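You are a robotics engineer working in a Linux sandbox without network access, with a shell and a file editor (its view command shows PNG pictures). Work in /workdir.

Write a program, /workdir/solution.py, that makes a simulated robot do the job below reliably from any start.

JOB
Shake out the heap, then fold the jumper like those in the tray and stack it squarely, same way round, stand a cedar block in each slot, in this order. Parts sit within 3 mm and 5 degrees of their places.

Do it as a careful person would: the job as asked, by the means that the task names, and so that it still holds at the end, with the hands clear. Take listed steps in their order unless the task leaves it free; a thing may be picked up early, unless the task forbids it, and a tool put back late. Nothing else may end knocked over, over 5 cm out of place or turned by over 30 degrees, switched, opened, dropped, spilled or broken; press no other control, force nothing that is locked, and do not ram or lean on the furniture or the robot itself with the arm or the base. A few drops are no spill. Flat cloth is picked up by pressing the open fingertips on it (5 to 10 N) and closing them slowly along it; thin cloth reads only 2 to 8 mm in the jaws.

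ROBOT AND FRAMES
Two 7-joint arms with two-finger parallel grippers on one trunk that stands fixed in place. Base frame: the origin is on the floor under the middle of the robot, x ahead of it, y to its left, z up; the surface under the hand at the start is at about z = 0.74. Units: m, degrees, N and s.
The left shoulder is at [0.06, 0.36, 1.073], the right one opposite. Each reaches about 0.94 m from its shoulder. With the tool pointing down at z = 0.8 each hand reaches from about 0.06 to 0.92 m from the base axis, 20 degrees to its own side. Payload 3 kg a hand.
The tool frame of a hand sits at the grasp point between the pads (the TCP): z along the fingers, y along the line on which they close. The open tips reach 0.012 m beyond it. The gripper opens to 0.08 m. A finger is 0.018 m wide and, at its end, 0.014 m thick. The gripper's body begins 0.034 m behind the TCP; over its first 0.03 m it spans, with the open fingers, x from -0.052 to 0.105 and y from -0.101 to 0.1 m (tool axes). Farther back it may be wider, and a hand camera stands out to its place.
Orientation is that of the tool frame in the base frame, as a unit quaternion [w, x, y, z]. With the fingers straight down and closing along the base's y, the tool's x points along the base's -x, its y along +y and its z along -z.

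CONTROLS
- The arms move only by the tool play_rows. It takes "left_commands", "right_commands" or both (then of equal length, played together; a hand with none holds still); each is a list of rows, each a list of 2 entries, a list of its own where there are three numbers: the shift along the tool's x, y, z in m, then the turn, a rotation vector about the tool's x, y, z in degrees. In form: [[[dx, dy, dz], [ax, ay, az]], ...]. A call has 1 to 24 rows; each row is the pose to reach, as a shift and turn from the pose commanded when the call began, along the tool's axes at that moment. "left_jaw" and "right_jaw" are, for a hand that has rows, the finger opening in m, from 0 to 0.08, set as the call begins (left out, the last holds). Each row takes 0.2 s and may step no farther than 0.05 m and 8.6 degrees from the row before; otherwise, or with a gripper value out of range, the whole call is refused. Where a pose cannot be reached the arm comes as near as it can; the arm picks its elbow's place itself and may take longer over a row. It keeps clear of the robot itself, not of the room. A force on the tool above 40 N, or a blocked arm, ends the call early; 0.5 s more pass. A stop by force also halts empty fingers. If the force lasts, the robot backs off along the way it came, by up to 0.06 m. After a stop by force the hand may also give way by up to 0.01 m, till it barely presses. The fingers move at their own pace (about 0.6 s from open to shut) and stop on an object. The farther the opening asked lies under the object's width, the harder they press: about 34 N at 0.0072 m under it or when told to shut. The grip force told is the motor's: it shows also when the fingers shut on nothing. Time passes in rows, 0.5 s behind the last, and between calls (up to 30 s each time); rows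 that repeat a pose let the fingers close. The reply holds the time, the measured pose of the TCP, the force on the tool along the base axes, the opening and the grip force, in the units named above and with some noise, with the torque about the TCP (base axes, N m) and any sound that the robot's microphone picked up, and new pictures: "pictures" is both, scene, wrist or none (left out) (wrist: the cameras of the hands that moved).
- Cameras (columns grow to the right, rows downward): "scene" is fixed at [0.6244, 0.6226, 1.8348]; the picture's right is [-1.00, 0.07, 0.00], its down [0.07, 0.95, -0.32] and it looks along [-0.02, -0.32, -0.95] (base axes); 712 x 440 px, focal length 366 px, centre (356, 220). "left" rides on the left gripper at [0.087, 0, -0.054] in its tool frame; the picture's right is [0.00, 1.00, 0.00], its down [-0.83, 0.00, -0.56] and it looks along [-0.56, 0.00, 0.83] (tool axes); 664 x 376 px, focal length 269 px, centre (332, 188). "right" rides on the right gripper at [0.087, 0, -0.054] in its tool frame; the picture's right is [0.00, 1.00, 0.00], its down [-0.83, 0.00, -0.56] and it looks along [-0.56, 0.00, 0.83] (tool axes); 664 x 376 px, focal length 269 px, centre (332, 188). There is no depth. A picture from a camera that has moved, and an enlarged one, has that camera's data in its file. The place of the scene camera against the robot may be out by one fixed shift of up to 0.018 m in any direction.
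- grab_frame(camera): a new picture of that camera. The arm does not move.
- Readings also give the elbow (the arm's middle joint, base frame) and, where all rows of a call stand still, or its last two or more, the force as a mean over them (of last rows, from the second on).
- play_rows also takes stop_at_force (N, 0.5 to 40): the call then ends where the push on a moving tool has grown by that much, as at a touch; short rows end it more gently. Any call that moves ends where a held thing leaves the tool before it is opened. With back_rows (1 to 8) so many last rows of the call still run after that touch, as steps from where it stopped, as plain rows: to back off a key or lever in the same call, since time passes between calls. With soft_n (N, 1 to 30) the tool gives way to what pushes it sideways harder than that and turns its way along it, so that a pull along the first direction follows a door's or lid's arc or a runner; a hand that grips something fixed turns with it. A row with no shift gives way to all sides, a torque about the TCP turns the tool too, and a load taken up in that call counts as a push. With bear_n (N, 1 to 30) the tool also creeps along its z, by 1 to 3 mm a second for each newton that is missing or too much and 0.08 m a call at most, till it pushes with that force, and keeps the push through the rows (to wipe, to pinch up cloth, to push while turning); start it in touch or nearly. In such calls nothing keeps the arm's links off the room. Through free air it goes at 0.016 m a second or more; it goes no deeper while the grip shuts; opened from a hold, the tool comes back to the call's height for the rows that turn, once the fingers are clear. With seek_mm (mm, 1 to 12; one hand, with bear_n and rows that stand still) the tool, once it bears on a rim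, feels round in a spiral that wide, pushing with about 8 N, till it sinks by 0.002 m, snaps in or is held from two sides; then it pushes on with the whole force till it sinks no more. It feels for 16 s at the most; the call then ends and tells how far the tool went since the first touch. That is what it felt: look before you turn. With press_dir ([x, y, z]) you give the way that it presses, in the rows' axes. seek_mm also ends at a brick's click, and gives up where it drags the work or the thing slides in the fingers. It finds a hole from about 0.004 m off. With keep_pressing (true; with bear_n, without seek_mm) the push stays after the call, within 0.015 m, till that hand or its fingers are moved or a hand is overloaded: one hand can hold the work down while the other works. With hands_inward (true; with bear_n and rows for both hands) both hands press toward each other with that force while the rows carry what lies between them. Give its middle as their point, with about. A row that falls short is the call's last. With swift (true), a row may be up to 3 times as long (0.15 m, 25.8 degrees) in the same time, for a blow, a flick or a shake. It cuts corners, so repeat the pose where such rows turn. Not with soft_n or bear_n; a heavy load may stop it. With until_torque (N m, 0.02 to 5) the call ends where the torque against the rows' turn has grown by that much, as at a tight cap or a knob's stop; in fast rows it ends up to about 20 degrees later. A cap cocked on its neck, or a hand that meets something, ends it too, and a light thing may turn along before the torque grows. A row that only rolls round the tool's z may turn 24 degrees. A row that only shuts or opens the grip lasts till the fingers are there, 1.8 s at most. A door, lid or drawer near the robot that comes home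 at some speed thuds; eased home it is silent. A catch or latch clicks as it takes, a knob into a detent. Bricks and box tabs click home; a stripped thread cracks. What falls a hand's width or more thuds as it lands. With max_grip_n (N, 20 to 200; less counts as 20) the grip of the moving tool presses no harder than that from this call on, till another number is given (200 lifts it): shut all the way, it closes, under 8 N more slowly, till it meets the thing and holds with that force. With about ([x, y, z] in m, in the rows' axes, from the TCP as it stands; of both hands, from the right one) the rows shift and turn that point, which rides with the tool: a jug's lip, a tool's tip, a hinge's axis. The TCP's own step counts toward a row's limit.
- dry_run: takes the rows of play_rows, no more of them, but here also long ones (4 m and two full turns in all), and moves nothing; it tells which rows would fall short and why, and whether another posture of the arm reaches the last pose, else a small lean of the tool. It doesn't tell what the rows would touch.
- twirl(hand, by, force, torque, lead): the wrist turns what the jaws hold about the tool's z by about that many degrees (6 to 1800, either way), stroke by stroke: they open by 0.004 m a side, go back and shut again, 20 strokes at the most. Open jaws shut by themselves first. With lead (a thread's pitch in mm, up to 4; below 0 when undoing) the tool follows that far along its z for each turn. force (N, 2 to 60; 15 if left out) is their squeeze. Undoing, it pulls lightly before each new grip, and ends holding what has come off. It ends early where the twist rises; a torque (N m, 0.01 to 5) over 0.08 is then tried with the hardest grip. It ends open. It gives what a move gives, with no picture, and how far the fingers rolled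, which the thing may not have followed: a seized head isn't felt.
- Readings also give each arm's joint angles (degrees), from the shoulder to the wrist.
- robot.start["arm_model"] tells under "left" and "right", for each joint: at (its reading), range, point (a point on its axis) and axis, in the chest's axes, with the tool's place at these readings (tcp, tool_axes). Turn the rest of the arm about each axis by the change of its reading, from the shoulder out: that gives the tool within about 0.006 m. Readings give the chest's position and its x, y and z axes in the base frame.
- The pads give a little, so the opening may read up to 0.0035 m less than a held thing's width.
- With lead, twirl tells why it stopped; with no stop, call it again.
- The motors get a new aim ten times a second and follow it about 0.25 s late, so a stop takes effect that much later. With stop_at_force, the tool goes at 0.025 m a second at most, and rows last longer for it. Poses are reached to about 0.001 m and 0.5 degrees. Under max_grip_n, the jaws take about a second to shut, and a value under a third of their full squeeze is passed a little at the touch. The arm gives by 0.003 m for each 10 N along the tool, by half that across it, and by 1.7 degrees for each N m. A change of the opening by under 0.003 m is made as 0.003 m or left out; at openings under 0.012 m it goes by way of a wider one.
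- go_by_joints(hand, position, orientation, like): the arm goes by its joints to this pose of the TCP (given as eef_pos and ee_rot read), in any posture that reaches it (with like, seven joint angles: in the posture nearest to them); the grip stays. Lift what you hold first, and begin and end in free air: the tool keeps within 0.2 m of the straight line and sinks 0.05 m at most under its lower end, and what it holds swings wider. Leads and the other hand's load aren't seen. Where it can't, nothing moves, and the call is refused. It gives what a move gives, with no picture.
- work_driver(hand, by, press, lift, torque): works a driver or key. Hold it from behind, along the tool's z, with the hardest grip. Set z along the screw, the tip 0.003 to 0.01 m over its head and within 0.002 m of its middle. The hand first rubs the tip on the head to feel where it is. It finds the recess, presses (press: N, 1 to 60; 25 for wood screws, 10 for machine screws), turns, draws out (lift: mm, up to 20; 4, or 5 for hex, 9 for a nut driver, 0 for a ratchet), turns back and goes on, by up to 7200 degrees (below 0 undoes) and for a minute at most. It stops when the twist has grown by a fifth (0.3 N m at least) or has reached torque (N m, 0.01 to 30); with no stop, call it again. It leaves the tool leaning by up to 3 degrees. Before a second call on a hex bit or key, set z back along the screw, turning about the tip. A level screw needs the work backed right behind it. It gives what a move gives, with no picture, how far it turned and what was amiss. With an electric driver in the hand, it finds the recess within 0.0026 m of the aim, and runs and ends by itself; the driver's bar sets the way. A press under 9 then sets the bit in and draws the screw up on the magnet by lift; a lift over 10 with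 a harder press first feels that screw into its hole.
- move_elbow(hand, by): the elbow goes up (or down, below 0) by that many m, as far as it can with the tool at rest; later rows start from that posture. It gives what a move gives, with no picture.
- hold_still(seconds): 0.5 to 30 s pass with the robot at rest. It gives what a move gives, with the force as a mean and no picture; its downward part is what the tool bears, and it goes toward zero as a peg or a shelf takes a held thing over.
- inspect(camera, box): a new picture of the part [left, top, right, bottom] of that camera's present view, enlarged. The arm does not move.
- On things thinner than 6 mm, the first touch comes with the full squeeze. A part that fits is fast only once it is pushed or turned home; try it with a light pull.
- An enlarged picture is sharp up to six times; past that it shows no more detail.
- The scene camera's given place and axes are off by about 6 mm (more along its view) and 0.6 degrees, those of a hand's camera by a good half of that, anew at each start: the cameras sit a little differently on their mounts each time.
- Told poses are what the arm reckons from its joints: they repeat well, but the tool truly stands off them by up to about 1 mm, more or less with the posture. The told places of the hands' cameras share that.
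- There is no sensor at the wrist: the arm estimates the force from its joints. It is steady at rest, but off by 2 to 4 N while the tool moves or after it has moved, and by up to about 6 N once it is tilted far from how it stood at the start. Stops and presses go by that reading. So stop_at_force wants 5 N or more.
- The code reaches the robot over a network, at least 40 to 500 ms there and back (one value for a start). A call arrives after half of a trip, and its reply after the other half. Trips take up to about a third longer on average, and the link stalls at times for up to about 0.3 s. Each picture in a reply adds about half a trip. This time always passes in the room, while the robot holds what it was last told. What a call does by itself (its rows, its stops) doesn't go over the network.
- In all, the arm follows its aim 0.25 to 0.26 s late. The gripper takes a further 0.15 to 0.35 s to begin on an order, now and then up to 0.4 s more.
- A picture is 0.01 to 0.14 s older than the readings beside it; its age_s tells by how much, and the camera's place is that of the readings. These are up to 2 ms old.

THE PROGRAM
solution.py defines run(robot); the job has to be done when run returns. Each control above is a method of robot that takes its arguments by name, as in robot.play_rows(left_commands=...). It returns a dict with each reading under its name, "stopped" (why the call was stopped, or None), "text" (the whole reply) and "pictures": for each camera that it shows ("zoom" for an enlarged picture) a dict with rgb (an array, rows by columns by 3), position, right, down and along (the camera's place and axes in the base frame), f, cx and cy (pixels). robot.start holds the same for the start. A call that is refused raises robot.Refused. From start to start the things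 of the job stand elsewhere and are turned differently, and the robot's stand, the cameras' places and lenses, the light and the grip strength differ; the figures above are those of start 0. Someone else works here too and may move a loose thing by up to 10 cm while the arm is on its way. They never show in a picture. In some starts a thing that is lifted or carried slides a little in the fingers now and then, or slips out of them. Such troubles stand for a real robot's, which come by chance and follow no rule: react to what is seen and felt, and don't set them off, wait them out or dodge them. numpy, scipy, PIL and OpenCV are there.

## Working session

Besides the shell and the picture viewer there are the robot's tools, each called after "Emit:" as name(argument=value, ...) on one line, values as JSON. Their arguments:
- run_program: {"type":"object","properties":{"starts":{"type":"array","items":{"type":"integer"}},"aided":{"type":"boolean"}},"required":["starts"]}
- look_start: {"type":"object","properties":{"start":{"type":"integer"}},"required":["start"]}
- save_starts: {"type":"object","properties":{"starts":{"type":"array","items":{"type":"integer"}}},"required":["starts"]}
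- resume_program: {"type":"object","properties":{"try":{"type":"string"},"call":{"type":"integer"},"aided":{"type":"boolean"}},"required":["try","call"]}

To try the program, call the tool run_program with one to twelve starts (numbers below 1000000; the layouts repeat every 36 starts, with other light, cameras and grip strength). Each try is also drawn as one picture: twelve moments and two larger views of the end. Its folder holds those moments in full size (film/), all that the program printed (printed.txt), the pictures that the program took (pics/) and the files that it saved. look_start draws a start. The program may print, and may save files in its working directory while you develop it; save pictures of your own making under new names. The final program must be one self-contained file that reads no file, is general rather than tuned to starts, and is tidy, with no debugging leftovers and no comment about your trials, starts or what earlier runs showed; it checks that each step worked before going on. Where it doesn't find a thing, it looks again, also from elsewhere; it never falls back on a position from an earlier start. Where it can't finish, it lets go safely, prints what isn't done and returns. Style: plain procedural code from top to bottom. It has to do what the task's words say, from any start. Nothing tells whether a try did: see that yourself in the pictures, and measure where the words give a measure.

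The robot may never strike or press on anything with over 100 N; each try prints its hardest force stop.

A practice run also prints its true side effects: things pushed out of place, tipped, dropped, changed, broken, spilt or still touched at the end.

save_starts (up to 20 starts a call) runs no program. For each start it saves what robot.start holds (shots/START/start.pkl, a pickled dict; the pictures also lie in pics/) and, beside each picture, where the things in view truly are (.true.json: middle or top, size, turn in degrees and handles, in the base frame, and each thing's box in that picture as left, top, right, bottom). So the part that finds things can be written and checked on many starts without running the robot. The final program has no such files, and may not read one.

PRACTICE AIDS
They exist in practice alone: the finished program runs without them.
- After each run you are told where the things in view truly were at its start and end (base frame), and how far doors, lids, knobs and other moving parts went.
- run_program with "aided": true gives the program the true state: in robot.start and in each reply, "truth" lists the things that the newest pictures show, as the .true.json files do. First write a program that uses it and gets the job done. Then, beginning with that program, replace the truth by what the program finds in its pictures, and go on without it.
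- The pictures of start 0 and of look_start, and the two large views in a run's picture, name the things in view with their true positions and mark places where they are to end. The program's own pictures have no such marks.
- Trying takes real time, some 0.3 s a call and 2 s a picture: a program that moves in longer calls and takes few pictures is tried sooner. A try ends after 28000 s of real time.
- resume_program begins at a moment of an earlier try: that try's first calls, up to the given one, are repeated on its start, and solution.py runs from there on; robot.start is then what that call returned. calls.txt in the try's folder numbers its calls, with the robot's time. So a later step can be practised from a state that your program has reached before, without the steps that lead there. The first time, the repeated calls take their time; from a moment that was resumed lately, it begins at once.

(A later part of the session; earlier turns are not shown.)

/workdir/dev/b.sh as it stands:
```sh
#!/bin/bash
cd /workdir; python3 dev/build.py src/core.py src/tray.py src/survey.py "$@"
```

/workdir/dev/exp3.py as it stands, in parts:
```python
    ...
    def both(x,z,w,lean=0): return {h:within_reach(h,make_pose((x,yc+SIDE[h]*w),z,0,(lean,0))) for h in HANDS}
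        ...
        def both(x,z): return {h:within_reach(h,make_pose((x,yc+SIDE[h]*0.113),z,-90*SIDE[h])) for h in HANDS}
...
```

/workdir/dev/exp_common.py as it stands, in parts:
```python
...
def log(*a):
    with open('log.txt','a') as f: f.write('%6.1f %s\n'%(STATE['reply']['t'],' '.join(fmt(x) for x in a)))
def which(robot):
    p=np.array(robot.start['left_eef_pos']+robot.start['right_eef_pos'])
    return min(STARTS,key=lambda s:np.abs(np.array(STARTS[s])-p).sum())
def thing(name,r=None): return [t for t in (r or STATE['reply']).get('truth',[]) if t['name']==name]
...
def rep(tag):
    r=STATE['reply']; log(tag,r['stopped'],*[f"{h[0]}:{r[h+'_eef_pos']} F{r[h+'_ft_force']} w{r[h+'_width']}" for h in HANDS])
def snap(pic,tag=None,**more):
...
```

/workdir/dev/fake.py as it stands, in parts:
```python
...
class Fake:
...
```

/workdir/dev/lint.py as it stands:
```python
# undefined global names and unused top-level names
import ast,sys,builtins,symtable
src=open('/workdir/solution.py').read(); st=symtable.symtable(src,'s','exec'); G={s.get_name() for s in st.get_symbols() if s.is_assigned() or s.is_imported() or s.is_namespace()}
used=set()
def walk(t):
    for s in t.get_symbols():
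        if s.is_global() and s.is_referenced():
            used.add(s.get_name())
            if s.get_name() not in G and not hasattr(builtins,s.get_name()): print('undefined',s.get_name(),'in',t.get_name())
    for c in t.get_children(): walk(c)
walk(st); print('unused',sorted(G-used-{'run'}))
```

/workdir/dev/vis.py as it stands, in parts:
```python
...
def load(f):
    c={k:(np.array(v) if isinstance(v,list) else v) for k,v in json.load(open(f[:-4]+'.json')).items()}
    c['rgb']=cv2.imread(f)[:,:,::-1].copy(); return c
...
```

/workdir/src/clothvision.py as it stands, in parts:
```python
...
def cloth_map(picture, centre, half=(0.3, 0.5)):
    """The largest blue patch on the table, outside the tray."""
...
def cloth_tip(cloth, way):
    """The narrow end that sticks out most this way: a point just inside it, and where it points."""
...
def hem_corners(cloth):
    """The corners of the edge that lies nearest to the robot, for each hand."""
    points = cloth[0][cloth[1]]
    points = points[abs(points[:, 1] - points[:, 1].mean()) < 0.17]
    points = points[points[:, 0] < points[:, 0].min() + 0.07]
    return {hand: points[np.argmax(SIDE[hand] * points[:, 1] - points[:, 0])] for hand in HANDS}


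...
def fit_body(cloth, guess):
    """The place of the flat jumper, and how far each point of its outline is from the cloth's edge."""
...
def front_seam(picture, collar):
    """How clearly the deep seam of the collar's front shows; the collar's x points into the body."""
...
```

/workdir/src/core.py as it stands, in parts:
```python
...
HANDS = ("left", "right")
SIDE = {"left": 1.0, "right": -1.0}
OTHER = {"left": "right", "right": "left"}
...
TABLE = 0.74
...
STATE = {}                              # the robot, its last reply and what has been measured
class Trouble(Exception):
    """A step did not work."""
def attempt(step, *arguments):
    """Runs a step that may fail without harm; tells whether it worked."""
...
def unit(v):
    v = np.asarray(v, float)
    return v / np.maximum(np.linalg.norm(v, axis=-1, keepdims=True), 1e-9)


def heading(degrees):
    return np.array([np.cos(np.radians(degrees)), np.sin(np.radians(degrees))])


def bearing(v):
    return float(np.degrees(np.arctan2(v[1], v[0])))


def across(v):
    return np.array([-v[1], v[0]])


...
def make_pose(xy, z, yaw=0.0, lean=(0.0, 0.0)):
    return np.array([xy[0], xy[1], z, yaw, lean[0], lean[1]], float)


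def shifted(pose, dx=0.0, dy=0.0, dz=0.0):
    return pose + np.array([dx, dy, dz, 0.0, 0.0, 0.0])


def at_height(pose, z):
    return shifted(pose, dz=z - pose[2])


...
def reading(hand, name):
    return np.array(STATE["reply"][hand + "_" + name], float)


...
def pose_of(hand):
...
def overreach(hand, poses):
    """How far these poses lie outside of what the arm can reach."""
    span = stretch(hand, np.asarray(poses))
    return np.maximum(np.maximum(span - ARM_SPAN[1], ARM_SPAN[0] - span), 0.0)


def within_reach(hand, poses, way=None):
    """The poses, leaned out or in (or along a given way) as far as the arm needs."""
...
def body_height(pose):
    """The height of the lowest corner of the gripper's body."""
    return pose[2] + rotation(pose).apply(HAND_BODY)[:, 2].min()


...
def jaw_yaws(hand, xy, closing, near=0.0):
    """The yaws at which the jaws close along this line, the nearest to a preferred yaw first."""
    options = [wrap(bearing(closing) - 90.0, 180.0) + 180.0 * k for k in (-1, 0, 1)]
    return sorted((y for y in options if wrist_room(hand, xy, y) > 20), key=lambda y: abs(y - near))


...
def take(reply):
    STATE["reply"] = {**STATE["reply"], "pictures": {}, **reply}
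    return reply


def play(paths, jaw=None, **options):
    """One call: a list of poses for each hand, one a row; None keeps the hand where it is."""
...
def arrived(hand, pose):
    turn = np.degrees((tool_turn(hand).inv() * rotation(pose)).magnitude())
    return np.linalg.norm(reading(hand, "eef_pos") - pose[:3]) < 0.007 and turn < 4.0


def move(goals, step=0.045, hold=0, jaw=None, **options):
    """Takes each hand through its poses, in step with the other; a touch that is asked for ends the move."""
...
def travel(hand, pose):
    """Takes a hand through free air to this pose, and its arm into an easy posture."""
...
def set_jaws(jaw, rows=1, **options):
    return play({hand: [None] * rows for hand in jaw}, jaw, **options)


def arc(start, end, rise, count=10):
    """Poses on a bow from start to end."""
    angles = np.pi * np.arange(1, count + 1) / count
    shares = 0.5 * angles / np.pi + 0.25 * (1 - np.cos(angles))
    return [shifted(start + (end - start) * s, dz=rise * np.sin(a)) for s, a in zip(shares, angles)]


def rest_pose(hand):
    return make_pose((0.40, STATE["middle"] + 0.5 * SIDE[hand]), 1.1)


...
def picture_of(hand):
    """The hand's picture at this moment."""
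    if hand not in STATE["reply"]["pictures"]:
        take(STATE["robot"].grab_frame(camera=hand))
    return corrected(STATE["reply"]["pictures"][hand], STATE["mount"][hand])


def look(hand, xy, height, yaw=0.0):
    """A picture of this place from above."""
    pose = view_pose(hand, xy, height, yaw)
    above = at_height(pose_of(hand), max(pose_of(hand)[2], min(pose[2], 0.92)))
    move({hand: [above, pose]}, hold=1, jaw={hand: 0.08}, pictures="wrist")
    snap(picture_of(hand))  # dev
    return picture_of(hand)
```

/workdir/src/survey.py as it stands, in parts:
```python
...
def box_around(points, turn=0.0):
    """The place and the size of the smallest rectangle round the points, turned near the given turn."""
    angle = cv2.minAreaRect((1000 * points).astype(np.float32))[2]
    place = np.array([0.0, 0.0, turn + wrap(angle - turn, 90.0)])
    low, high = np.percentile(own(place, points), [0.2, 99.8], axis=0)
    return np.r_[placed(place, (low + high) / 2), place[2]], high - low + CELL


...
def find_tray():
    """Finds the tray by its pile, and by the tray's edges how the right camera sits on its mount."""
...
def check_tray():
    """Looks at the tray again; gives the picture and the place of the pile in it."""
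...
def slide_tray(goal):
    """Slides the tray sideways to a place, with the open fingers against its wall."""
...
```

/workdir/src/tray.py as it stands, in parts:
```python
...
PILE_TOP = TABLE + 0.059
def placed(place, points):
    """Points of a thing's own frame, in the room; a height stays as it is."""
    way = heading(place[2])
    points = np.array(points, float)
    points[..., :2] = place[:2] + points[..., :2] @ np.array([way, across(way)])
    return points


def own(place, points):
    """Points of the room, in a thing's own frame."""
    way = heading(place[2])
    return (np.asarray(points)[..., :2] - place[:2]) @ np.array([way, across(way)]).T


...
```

```bash
cd /workdir && cat > src/cloth.py <<'E'
# ---------------------------------------------------------------- handling cloth

def tip_pose(hand, xy, floor, yaw, lean=0.0):
    """The pose with the fingertips on a place, leaned along the hand's heading as far as the arm needs."""
    pose = within_reach(hand, make_pose(xy, floor + 0.012, yaw, heading(yaw) * lean), heading(yaw))
    tilt = np.radians(np.linalg.norm(pose[4:]))
    return shifted(pose, *(-0.012 * np.sin(tilt) * unit(pose[4:])), 0.012 * (np.cos(tilt) - 1) + 0.009 * np.sin(tilt))


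def strain(hand, pose):
    """How badly a pose on the table suits the arm, counted in degrees of lean."""
    return np.linalg.norm(pose[4:]) + 3000 * (overreach(hand, pose) + max(TABLE + 0.005 - body_height(pose), 0.0))


def best_pinch(hands, places, closing, slack, near=0.0):
    """The hand and the yaw that reach these places best and close near this line; the first hand is preferred."""
    choices = []
    for hand in hands:
        for turn in range(-slack, slack + 1, 15):
            for yaw in jaw_yaws(hand, places[0], heading(bearing(closing) + turn)):
                cost = max(strain(hand, tip_pose(hand, xy, TABLE, yaw)) for xy in places)
                choices.append((cost + 0.4 * abs(turn) + 0.1 * abs(yaw - near) + 8 * hands.index(hand), hand, yaw))
    return min(choices)[1:]


def park(hand):
    """Takes a hand out of the other's way."""
    if not arrived(hand, within_reach(hand, rest_pose(hand))):
        if pose_of(hand)[2] < 0.89:
            move({hand: at_height(pose_of(hand), 0.9)})
        travel(hand, rest_pose(hand))


def come_over(goals):
    """Brings the hands over these poses; a hand that has none makes way."""
    if len(goals) == 1:
        park(OTHER[next(iter(goals))])
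    for hand in sorted(goals, key=lambda hand: abs(pose_of(hand)[1] - STATE["middle"])):
        if pose_of(hand)[2] < 0.89:
            move({hand: at_height(pose_of(hand), 0.9)})
        travel(hand, shifted(goals[hand], dy=0.05 * SIDE[hand] * (len(goals) - 1), dz=0.16))


def pinch(goals, opening, thickness=0.003):
    """Presses the open fingertips on the cloth at these poses and shuts them along it."""
    move({hand: [shifted(pose, dz=0.06), shifted(pose, dz=thickness + 0.005)] for hand, pose in goals.items()},
         jaw=dict.fromkeys(goals, opening))
    for _ in range(4):
        play({hand: [None] * 4 for hand in goals}, bear_n=7)
        if all(reading(hand, "ft_force")[2] > 4 or pose_of(hand)[2] < goals[hand][2] + 0.002 for hand in goals):
            break
    for _ in range(2):
        if not set_jaws(dict.fromkeys(goals, 0.0), rows=3, bear_n=7)["stopped"]:
            break
    log("pinch", {h: (pose_of(h) - goals[h])[:3] for h in goals}, [reading(h, "width") for h in goals])  # dev
    check_hold(goals)


def check_hold(hands):
    if not all(0.0012 < reading(hand, "width") < 0.025 for hand in hands):
        raise Trouble("no cloth is between the pads")


def let_go(hands, opening=0.03):
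    """Opens the fingers and lifts them off the cloth."""
    set_jaws(dict.fromkeys(hands, opening))
    move({hand: shifted(pose_of(hand), dz=0.05) for hand in hands}, step=0.02)


def carry(hands, start, closing, ends, rise, height):
    """Pinches the cloth with one hand and lays it over, on a bow, by way of these places."""
    hand, yaw = best_pinch(hands, [start] + ends, closing, 30)
    grip = tip_pose(hand, start, TABLE, yaw)
    come_over({hand: grip})
    try:
        pinch({hand: grip}, 0.03)
        poses = [tip_pose(hand, xy, TABLE + height + 0.025 * (xy is not ends[-1]), yaw) for xy in ends]
        move({hand: arc(grip, poses[0], rise) + poses[1:]}, step=0.035, hold=1)
        check_hold([hand])
    finally:
        let_go([hand], 0.025)


def see_jumper(spot, height, hand="left"):
    """The map of the jumper from a new picture of this place."""
    park(OTHER[hand])
    return cloth_map(look(hand, spot, height), spot)


def middle_of(cloth):
    return cloth[0][cloth[1]].mean(0)


# ---------------------------------------------------------------- shaking the jumper out
# Hung by its cuffs the jumper doubles over at the armpits. It is laid down so, and then
# opened by its hem: that leaves it on its face, with the collar toward the robot.

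def choose_bench():
    """Sets the place on the bare table where both hands can work on the jumper."""
    x, y = STATE["tray"][:2]
    STATE["middle"] = min(np.clip(0.16, y + 0.44, y + 0.6), max(y + 0.54, -0.11))
    STATE["bench"] = np.array([max(0.52 - 0.4 * max(STATE["middle"] - 0.18, 0.0), x + 0.03), STATE["middle"]])


def find_jumper(spot):
    """The map of the jumper; it is sought at this place first, then all over the table."""
    places = [spot] + [STATE["home"][:2] + offset for offset in ((0.3, 0.75), (0.1, 0.7), (0.3, 0.35), (0.05, 0.35))]
    for place in places:
        try:
            cloth = see_jumper(place, 0.5)
        except Trouble:
            continue
        return cloth if np.linalg.norm(middle_of(cloth) - place) < 0.12 else see_jumper(middle_of(cloth), 0.5)
    raise Trouble("the jumper is not to be seen")


def take_end(spot, side):
    """Pinches, with the left hand, the end of the jumper that sticks out to one side."""
    cloth = find_jumper(spot)
    end, way = cloth_tip(cloth, np.array([0.0, side]))
    if np.linalg.norm(end - middle_of(cloth)) < 0.2:
        cloth = see_jumper((end + middle_of(cloth)) / 2, 0.27)
        end, way = cloth_tip(cloth, np.array([0.0, side]))
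        yaw = best_pinch(["left"], [end], across(way), 90)[1]
        grip, opening = tip_pose("left", end, TABLE, yaw), 0.05
    else:
        yaw = best_pinch(["left"], [end], way, 90)[1]
        grip, opening = tip_pose("left", end, TABLE, yaw), 0.03
    come_over({"left": grip})
    pinch({"left": grip}, opening, 0.006)


def drape():
    """Lifts the jumper clear by the left hand and trails it over the table; gives its far end."""
    y = STATE["middle"]
    low = pose_of("left")
    high = make_pose((0.5, max(y - 0.22, -0.22)), 1.55)
    move({"left": [at_height(low, 0.9), at_height(0.75 * low + 0.25 * high, 1.2), high]}, hold=4)
    check_hold(["left"])
    move({"left": [shifted(high, dy=0.04, dz=-0.11), make_pose((0.5, y + 0.07), 1.3), make_pose((0.5, y + 0.36), 1.08)]},
         step=0.04)
    check_hold(["left"])
    spot = np.array([0.5, y - 0.17])
    return cloth_tip(cloth_map(look("right", spot, 0.35), spot), np.array([0.0, -1.0]))


def hang_by_cuffs(spot, side):
    """Takes one cuff in each hand: the far end of the hanging jumper is a cuff, and full span shows both are."""
    for _ in range(6):
        try:
            take_end(spot, side)
            spot, side = STATE["bench"], -1.0
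            end, way = drape()
            log("far end", end - STATE["bench"], way, thing("blue jumper"))  # dev
            if end[1] < STATE["middle"] - 0.08:
                grip = tip_pose("right", end, TABLE, best_pinch(["right"], [end], way, 60)[1])
                travel("right", shifted(grip, dz=0.16))
                pinch({"right": grip}, 0.03)
                return
        except Trouble as trouble:
            log("trouble", trouble)  # dev
            pass
        put_down()
    raise Trouble("the cuffs of the jumper cannot be found")


def put_down():
    """Lays down whatever cloth the hands still hold, and frees both."""
    for hand in HANDS:
        if 0.0012 < reading(hand, "width") < 0.02 and pose_of(hand)[2] > 0.8:
            attempt(move, {hand: make_pose(STATE["bench"] + [0.0, 0.28 * SIDE[hand]], 0.8)})
    attempt(let_go, HANDS, 0.05)


def by_cuffs(*steps):
    """Poses of both hands, each step given as ahead of the bench's middle, aside of it, and height."""
    return {hand: [make_pose(STATE["bench"] + [ahead, SIDE[hand] * aside], z) for ahead, aside, z in steps]
            for hand in HANDS}


def shake_and_lay():
    """Shakes the jumper between the hands and draws it onto the table."""
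    move(by_cuffs((0.03, 0.28, 1.15), (0.03, 0.335, 1.2)))
    play({hand: [shifted(pose_of(hand), dz=0.05 * k) for k in (1, 1, -1, -1, 1, 1, -1, -1, 0, 0, 0)] for hand in HANDS},
         swift=True)
    check_hold(HANDS)
    aside = np.clip(STATE["middle"] - STATE["tray"][1] - 0.16, 0.28, 0.32)
    ahead = np.sqrt(0.214 ** 2 - (aside - 0.15) ** 2)
    move(by_cuffs((-0.2, 0.335, 1.14)), hold=2)
    move(by_cuffs((-0.2, 0.335, 1.09), (-0.19, 0.335, 1.03), (ahead - 0.02, aside + 0.005, 0.8), (ahead, aside, 0.765)),
         step=0.035)
    check_hold(HANDS)
    let_go(HANDS, 0.04)


def open_by_hem():
    """Turns the hem of the doubled jumper over to the far side."""
    corners = hem_corners(see_jumper(STATE["bench"] - [0.05, 0.0], 0.5))
    along = corners["left"] - corners["right"]
    log("hem", corners, np.linalg.norm(along), thing("blue jumper"))  # dev
    if not 0.2 < np.linalg.norm(along) < 0.31 or abs(bearing(along) - 90) > 25:
        raise Trouble("the hem does not lie straight")
    place = np.r_[(corners["left"] + corners["right"]) / 2, bearing(along) - 90]
    grips, ends = {}, {}
    for hand in HANDS:
        spots = placed(place, [(u, SIDE[hand] * (np.linalg.norm(along) / 2 - 0.018)) for u in (0.008, 0.413)])
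        wanted = place[2] - STATE["v"]["hem_yaw"] * SIDE[hand]
        yaw = best_pinch([hand], spots, heading(wanted + 90), 45, wanted)[1]
        grips[hand], ends[hand] = tip_pose(hand, spots[0], TABLE, yaw), tip_pose(hand, spots[1], TABLE + 0.006, yaw)
    come_over(grips)
    pinch(grips, 0.03)
    move({hand: arc(grips[hand], ends[hand], 0.14, 12) for hand in HANDS}, hold=1)
    check_hold(HANDS)
    let_go(HANDS, STATE["v"]["hem_open"])
    return np.r_[placed(place, (0.075, 0.0)), place[2]]


def shake_out():
    """Shakes the heap out and lays the jumper flat on its face; gives its place and its map."""
    spot, side = STATE["home"][:2] + [0.3, 0.74], -1.0
    for _ in range(5):
        hang_by_cuffs(spot, side)
        spot, side = STATE["bench"], 1.0
        try:
            shake_and_lay()
            guess = open_by_hem()
        except Trouble as trouble:
            log("trouble", trouble)  # dev
            put_down()
            continue
        cloth = see_jumper(STATE["bench"] + [0.04, 0.0], 0.5)
        place, errors = fit_body(cloth, guess)
        seam = front_seam(look("left", placed(place, (0.04, 0.0)), 0.25), place)
        log("flat", place, place - guess, (abs(errors) < 0.008).mean(), seam, np.round(1000 * errors.reshape(6, 12)[:, [0, 5, 11]]), thing("blue jumper"))  # dev
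        if (abs(errors) < 0.008).mean() > 0.45 and seam < 0.012:
            return place, cloth
        side = -1.0
    raise Trouble("the jumper does not come to lie flat")


# ---------------------------------------------------------------- folding

CREASE = 0.087                          # of the side folds, from the jumper's middle line


def edge_at(cloth, place, side, u):
    """How far the cloth reaches to one side of the jumper's middle line at this distance from the collar."""
    points = own(place, cloth[0][cloth[1]])
    return np.max(side * points[abs(points[:, 0] - u) < 0.008, 1], initial=0.0)


def fold_flap(place, side, u, edge, height):
    """Folds the cloth's edge at this point in over the side crease."""
    start, end = placed(place, [(u, side * (edge - 0.005)), (u, side * min(2 * CREASE - edge + 0.008, 0.058))])
    carry(["left", "right"], start, end - start, [end], 0.035, height)


def fold_side(place, side, cloth):
    """Folds one side in: the shoulder first, then the sleeve across and down the back."""
    fold_flap(place, side, 0.08, 0.151, 0.012)
    cloth = see_jumper(placed(place, (0.19, side * 0.08)), 0.42)
    cuff, way = cloth_tip(cloth, side * across(heading(place[2])))
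    log("cuff", own(place, cuff), way, thing("blue jumper"))  # dev
    ends = [placed(place, (u, -side * v)) for u, v in STATE["v"]["sleeve"]]
    carry(["left", "right"], cuff, way, ends, 0.12, 0.012)


def tuck_in(place):
    """Folds in whatever still lies outside the side creases; gives the map of the strip."""
    for _ in range(6):
        cloth = see_jumper(placed(place, (0.175, 0.0)), 0.4)
        edges = [(edge_at(cloth, place, side, u), side, u) for side in (1.0, -1.0) for u in np.arange(0.04, 0.33, 0.01)]
        edge, side, u = max(edges)
        log("tuck", edge, side, u, box_around(cloth[0][cloth[1]], place[2]), thing("blue jumper"))  # dev
        if edge < CREASE + 0.013:
            return cloth
        attempt(fold_flap, place, side, u, edge, 0.014)
    return cloth


def side_by_side(place, u, aside, floor, lean=13.0):
    """Poses of both hands, close together at one distance along a place, with the jaws closing along it."""
    return {hand: tip_pose(hand, placed(place, (u, SIDE[hand] * aside)), floor, place[2] - 90 * SIDE[hand], lean)
            for hand in HANDS}


def fold_in_half(cloth, turn):
    """Lays the collar end of the strip over onto its hem."""
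    strip, size = box_around(cloth[0][cloth[1]], turn)
    grips = side_by_side(strip, 0.03 - size[0] / 2, 0.07, TABLE)
    ends = side_by_side(strip, 0.318 - size[0] / 2, 0.07, TABLE + 0.02)
    come_over(grips)
    pinch(grips, 0.04, 0.008)
    move({hand: arc(grips[hand], ends[hand], 0.12, 12) for hand in HANDS}, step=0.035, hold=1)
    check_hold(HANDS)
    let_go(HANDS, 0.04)
E
cat > dev/exp7.py <<'E'
def seq(*L): return {h:[l[h] for l in L] for h in HANDS}
def side_look(tag):
    take(STATE['robot'].grab_frame(camera='scene')); snap(STATE['reply']['pictures']['scene'],tag)
def transfer(kind,cloth,turn):
    V=STATE['v']
    if STATE['tray'][1]<-0.48: park('left'); slide_tray(np.r_[STATE['tray'][0],-0.41,0.0])
    park('left'); pile=STATE['pile']=check_tray()[1]; log('pile',pile,thing('folded jumper'))
    box,size=box_around(cloth[0][cloth[1]],turn); log('box',box,size)
    top=PILE_TOP-0.002; A=0.07; L=16
    def at(u,z): return side_by_side(pile,u,A,top+z,L)
    def here(u,z): return side_by_side(box,u,A,TABLE+z)
    if kind=='b':
        g=here(0.03-size[0]/2,0); come_over(g); pinch(g,0.04,0.008)
        move(seq(here(-0.09,0.12),here(0.05,0.26),here(0.12,0.42)),step=0.035); check_hold(HANDS)
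        move(seq(at(0.105,0.37)),step=0.03,hold=4); side_look('hang')
        move(seq(at(0.105,0.31),at(0.08,0.29),at(-0.01,0.2),at(-0.085,0.14),at(-0.03,0.125),at(0.03,0.085),at(0.062,0.022)),step=0.025,hold=1)
    else:
        d=1 if kind=='a2' else -1; inset=V['inset']
        g=here(d*(size[0]/2-inset),0); come_over(g); pinch(g,V['opening'],0.016)
        move(seq(here(d*0.04,0.08),here(-d*0.04,0.15),here(-d*0.07,0.27)),step=0.03); check_hold(HANDS)
        move(seq(at(-d*0.1,0.22)),step=0.03,hold=4); side_look('hang')
        move(seq(at(-d*0.1,0.155),at(-d*0.05,0.135),at(d*0.02,0.075),at(d*(0.088-inset),0.012)),step=0.02,hold=1)
    rep('put'); check_hold(HANDS); let_go(HANDS,V['opening'])
    move({h:at_height(pose_of(h),0.95) for h in HANDS}); park('left')
    pic=look('right',pile,0.3); snap(pic,'end'); log('end',thing('blue jumper'),thing('folded jumper'))
    snap(look('right',pile,0.25,90),'end2')
D=[(0.29,0.045)]; W=[(0.235,0.11),(0.29,0.045)]
def var(T,sleeve,hy,ho,inset=0.02,opening=0.06): return dict(T=T,sleeve=sleeve,hem_yaw=hy,hem_open=ho,inset=inset,opening=opening)
VAR={0:var('a2',D,90,0.03),34:var('a1',W,90,0.06),1:var('a2',W,45,0.03),9:var('b',D,45,0.06),2:var('a2',D,90,0.06,0.012,0.045),13:var('a1',D,45,0.03,0.012,0.045),
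     21:var('a2',W,45,0.06,0.03,0.08),17:var('b',W,90,0.06),15:var('a2',D,45,0.03,0.03,0.05),28:var('a1',W,90,0.03,0.03,0.05),12:var('b',D,90,0.03),22:var('a2',W,90,0.06)}
def run(robot):
    STATE.update(robot=robot,reply=robot.start,yaw={'left':0.0,'right':0.0},mount={h:np.zeros(6) for h in HANDS}); t0=time.time()
    V=STATE['v']=VAR[which(robot)]
    try:
        find_tray(); STATE['home']=STATE['tray'].copy(); choose_bench(); log('bench',STATE['bench'])
        place,cloth=shake_out()
        for side in (1.0,-1.0): attempt(fold_side,place,side,cloth)
        cloth=tuck_in(place)
        if V['T']!='b':
            fold_in_half(cloth,place[2]); cloth=see_jumper(placed(place,(0.26,0)),0.35); snap(picture_of('left'),'pack')
        transfer(V['T'],cloth,place[2])
    except Exception:
        import traceback; print(traceback.format_exc()[-400:])
    print('t',STATE['reply']['t'],'real',int(time.time()-t0))
E
dev/b.sh src/clothvision.py src/cloth.py dev/exp_common.py dev/exp7.py; python3 dev/lint.py; cat dev/build.py
```

```text
unused ['FLANK', 'PILE_HALF', 'TOUCH', 'json', 'minimize']
import sys,pickle,json,re
ST={};TR={}
for s in range(36):
    d=pickle.load(open(f'/workdir/shots/{s}/start.pkl','rb')); ST[s]=d['left_eef_pos']+d['right_eef_pos']
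    T={t['name']:t for c in ['scene','left','right'] for t in json.load(open(f'/workdir/shots/{s}/pics/000_{c}.true.json'))['things']}
    if 'woollens tray' in T: TR[s]=T['woollens tray']['centre'][:2]
    elif 'cedar block board' in T: c=T['cedar block board']['centre']; TR[s]=[round(c[0]-0.26,3),round(c[1]-0.01,3)]
final='--final' in sys.argv
t=''.join(open(f).read().rstrip()+'\n\n\n' for f in sys.argv[1:] if not f.startswith('--')).replace('__STARTS__',repr(ST)).replace('__TRAYS__',repr(TR))
if final: t=''.join(l for l in t.splitlines(True) if not l.rstrip().endswith('# dev'))
open('/workdir/solution.py','w').write(t.rstrip()+'\n'); compile(t,'s','exec')
```

```bash
cd /workdir && cat > dev/dry.py <<'E'
# dry rehearsal of solution.py with synthetic cloth maps: Python errors, reach, body height
import sys,os,json,re; sys.path.insert(0,'/workdir/dev'); os.chdir('/workdir/tmp')
from fake import *; import cv2
TR=eval(os.popen("cd /workdir; python3 - <<'X'\nimport re\nexec(open('dev/build.py').read().split('final=')[0]); print(TR)\nX").read())
for st in map(int,sys.argv[1:]):
    G={}; exec(open('/workdir/solution.py').read(),G); S=G['STATE']; x0,y0=TR[st]
    pic=dict(pickle.load(open(f'/workdir/shots/{st}/start.pkl','rb'))['pictures']['left'])
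    rob=Fake(st,pic); G['snap']=lambda *a,**k:None; worst={}
    def names():
        f=sys._getframe(1); N=[]
        while f: N.append(f.f_code.co_name); f=f.f_back
        return N
    def trace(paths,options):
        N=[n for n in names()[1:] if n not in('play','move','travel','trace','attempt','set_jaws','let_go','pinch','carry','come_over','park','see_jumper','<dictcomp>')][0]
        for h,P in paths.items():
            for p in list(P)+[G['pose_of'](h)]:
                if p is None: continue
                w=worst.setdefault(N+h[0],[0,0,9,999]); w[:]=[max(w[0],np.linalg.norm(p[4:])),max(w[1],G['overreach'](h,p)),min(w[2],G['body_height'](p)),min(w[3],G['wrist_room'](h,p,p[3]))]
    G['trace']=trace
    def ft(): S['tray']=np.r_[x0,y0,0.]; S['wood']=0
    G['find_tray']=ft; G['check_tray']=lambda:(pic,np.r_[S['tray'][:2]-[0.026,0],0.])
    def sl(goal): S['tray']=goal
    G['slide_tray']=sl; G['front_seam']=lambda *a:0.0
    def cm(picture,centre,half=(0.3,0.5)):
        N=names(); P=G['grid'](centre,half,0.744,0.002)[...,:2]; b=S['bench']; m=np.zeros(P.shape[:2],np.uint8)
        def poly(Q): cv2.fillPoly(m,[((np.array(Q)-P[0,0])/0.002)[:,::-1].astype(np.int32)],1)
        def sym(Q,o): Q=np.array(Q); poly(np.r_[Q,Q[::-1]*[1,-1]]+o)
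        F=b+[-0.135,0]
        if 'take_end' in N: c=np.array([x0+0.37,y0+0.74]); poly(c+[[.1,.1],[.1,-.1],[.01,-.1],[.01,-.125],[-.01,-.125],[-.01,-.1],[-.1,-.1],[-.1,.1]])
        elif 'drape' in N: poly([[.48,b[1]-.17],[.52,b[1]-.17],[.6,b[1]+.3],[.4,b[1]+.3]])
        elif 'open_by_hem' in N: sym([[-.21,.128],[0,.15]],b)
        elif 'shake_out' in N or 'fold_side' in N: sym([[0,.05],[.035,.155],[.27,.35],[.3,.31],[.135,.15],[.345,.128]],F)
        elif 'tuck_in' in N: sym([[0,.09],[.345,.09]],F)
        else: sym([[.175,.09],[.35,.09]],F)
        return P,m>0
    G['cloth_map']=cm
    if 'VAR' in G and st not in G['VAR']: G['VAR'][st]=list(G['VAR'].values())[0]
    if 'stand_blocks' in G: G['stand_blocks']=lambda:None
    print('==',st,x0,y0); G['run'](rob)
    print('  ',rob.calls,'calls;',' '.join('%s:%d/%d/%d/%d'%(k,w[0],1000*w[1],1000*(w[2]-0.74),w[3]) for k,w in worst.items() if w[0]>22 or w[1]>0.001 or w[2]<0.748 or w[3]<20))
E
python3 dev/dry.py 0 34 1 9 2 13 21 17 15 28 12 22 2>&1 | cut -c1-420
```

```text
== 0 0.432 -0.06
Traceback (most recent call last):
  File "<string>", line 992, in run
  File "<string>", line 972, in transfer
  File "<string>", line 954, in side_look
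AttributeError: 'Fake' object has no attribute 'grab_frame'

t 248.69999999999973 real 0
   97 calls; lookl:24/0/137/79 drapel:26/0/100/94 open_by_hemr:46/0/7/30 open_by_heml:23/0/16/61 shake_outr:45/0/101/30 fold_in_halfr:79/11/-68/142 runr:77/0/19/83 transferr:79/18/-67/153
== 34 0.432 -0.16
Traceback (most recent call last):
  File "<string>", line 992, in run
  File "<string>", line 972, in transfer
  File "<string>", line 954, in side_look
AttributeError: 'Fake' object has no attribute 'grab_frame'

t 247.69999999999973 real 0
   97 calls; lookl:24/0/137/69 drapel:32/0/100/84 lookr:24/0/275/75 open_by_heml:37/0/20/130 fold_in_halfr:27/0/17/147 runr:27/0/105/96 transferr:30/0/44/134
== 1 0.482 -0.41
Traceback (most recent call last):
  File "<string>", line 992, in run
  File "<string>", line 972, in transfer
  File "<string>", line 954, in side_look
AttributeError: 'Fake' object has no attribute 'grab_frame'

t 255.5999999999997 real 0
   98 calls; lookl:24/0/137/85 drapel:46/0/74/73 lookr:24/0/275/86
== 9 0.432 -0.36
Traceback (most recent call last):
  File "<string>", line 992, in run
  File "<string>", line 966, in transfer
  File "<string>", line 954, in side_look
AttributeError: 'Fake' object has no attribute 'grab_frame'

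t 215.7999999999998 real 0
   86 calls; lookl:24/0/143/88 drapel:43/0/101/75 lookr:24/0/275/83 transferl:23/0/36/130
== 2 0.432 -0.46
Traceback (most recent call last):
  File "<string>", line 992, in run
  File "<string>", line 972, in transfer
  File "<string>", line 954, in side_look
AttributeError: 'Fake' object has no attribute 'grab_frame'

t 256.2999999999997 real 0
   99 calls; lookl:24/0/137/81 drapel:52/0/101/70 lookr:24/0/275/90
== 13 0.532 -0.36
Traceback (most recent call last):
  File "<string>", line 992, in run
  File "<string>", line 972, in transfer
  File "<string>", line 954, in side_look
AttributeError: 'Fake' object has no attribute 'grab_frame'

t 251.39999999999975 real 0
   98 calls; lookl:24/0/137/58 take_endl:30/0/29/50 drapel:43/0/73/50 lookr:24/0/275/83 fold_sidel:52/0/2/58 fold_in_halfr:27/0/17/151 runr:27/0/105/115 transferl:31/0/44/127 transferr:33/0/44/111
== 21 0.382 -0.71
Traceback (most recent call last):
  File "<string>", line 992, in run
  File "<string>", line 972, in transfer
  File "<string>", line 954, in side_look
AttributeError: 'Fake' object has no attribute 'grab_frame'

t 252.09999999999977 real 0
   97 calls; lookl:24/0/136/67 drapel:66/0/68/66 lookr:24/0/275/109
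== 17 0.482 -0.31
Traceback (most recent call last):
  File "<string>", line 992, in run
  File "<string>", line 966, in transfer
  File "<string>", line 954, in side_look
AttributeError: 'Fake' object has no attribute 'grab_frame'

t 217.99999999999977 real 0
   86 calls; lookl:24/0/146/88 drapel:43/0/85/75 lookr:24/0/275/83
== 15 0.432 -0.26
Traceback (most recent call last):
  File "<string>", line 992, in run
  File "<string>", line 972, in transfer
  File "<string>", line 954, in side_look
AttributeError: 'Fake' object has no attribute 'grab_frame'

t 245.49999999999977 real 0
   97 calls; lookl:24/0/137/90 drapel:41/0/101/76 lookr:24/0/275/82
== 28 0.382 -0.51
Traceback (most recent call last):
  File "<string>", line 992, in run
  File "<string>", line 972, in transfer
  File "<string>", line 954, in side_look
AttributeError: 'Fake' object has no attribute 'grab_frame'

t 256.3999999999997 real 0
   98 calls; lookl:24/0/137/77 drapel:60/0/100/67 lookr:24/0/275/95
== 12 0.432 -0.31
Traceback (most recent call last):
  File "<string>", line 992, in run
  File "<string>", line 966, in transfer
  File "<string>", line 954, in side_look
AttributeError: 'Fake' object has no attribute 'grab_frame'

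t 216.5999999999998 real 0
   86 calls; lookl:24/0/146/88 drapel:43/0/101/25 lookr:24/0/275/83
Traceback (most recent call last):
  File "/workdir/dev/dry.py", line 6, in <module>
    G={}; exec(open('/workdir/solution.py').read(),G); S=G['STATE']; x0,y0=TR[st]
                                                                           ~~^^^^
KeyError: 22
```

```bash
cd /workdir && python3 - <<'E'
s=open('src/cloth.py').read()
s=s.replace('''    return {hand: tip_pose(hand, placed(place, (u, SIDE[hand] * aside)), floor, place[2] - 90 * SIDE[hand], lean)
            for hand in HANDS}
''','''    poses = {}
    for hand in HANDS:
        xy = placed(place, (u, SIDE[hand] * aside))
        options = [tip_pose(hand, xy, floor, place[2] - (90 - turn) * SIDE[hand], lean) for turn in (0, 15, 30, 45)]
        poses[hand] = options[np.argmin([strain(hand, pose) + 4 * k for k, pose in enumerate(options)])]
    return poses
''')
s=s.replace('''    carry(["left", "right"], cuff, way, ends, 0.12, 0.012)''','''    carry(["left", "right"], cuff, across(heading(place[2])), ends, 0.12, 0.012)''')
s=s.replace('closing, 30)\n    grip','closing, 45)\n    grip')
s=s.replace('''    STATE["middle"] = min(np.clip(0.16, y + 0.44, y + 0.6), max(y + 0.54, -0.11))
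''','''    STATE["middle"] = y + np.interp(y, [-0.71, -0.65, -0.38, -0.28, -0.16, -0.06], [0.6, 0.54, 0.54, 0.44, 0.44, 0.4])
''')
s=s.replace("- 0.16, 0.28, 0.32)","- 0.16, 0.25, 0.32)")
open('src/cloth.py','w').write(s)
s=open('dev/fake.py').read()
s+='''    def grab_frame(s,camera):
        r=copy.deepcopy(s.r); r['pictures']={camera:s.pic}; return r
'''
open('dev/fake.py','w').write(s)
s=open('dev/dry.py').read()
s=s.replace("x0,y0=TR[st]","x0,y0=TR.get(st,(.482,-.36))")
open('dev/dry.py','w').write(s)
E
dev/b.sh src/clothvision.py src/cloth.py dev/exp_common.py dev/exp7.py; python3 dev/dry.py 0 34 1 9 2 13 21 17 15 28 12 22 2>&1 | cut -c1-420 | sed -E 's/lookl:24[^ ]* //; s/lookr:24[^ ]* //; s/drapel:[^ ]* //' | grep -v '^t '
```

```text
== 0 0.432 -0.06
   103 calls; open_by_hemr:27/0/27/13 open_by_heml:25/0/12/38 shake_outr:26/0/122/13 fold_in_halfr:31/0/8/131 runr:31/0/95/88 transferr:45/0/-15/117
== 34 0.432 -0.16
   103 calls; open_by_heml:37/0/20/130 transferr:23/0/44/134
== 1 0.482 -0.41
   103 calls; transferl:22/0/44/128
== 9 0.432 -0.36
   92 calls; transferl:23/0/36/130 transferr:25/0/36/103
== 2 0.432 -0.46
   105 calls; transferl:28/0/44/132
== 13 0.532 -0.36
   103 calls; take_endl:30/0/29/50 transferl:25/0/44/126 transferr:23/0/44/107
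== 21 0.382 -0.71
   103 calls; transferr:27/0/44/86
== 17 0.482 -0.31
   92 calls; lookr:24/0/175/83
== 15 0.432 -0.26
   103 calls; lookr:24/0/175/82
== 28 0.382 -0.51
   104 calls; transferr:25/0/44/91
== 12 0.432 -0.31
   93 calls; lookr:24/0/175/83
== 22 0.482 -0.36
   103 calls; lookr:24/0/175/83
```

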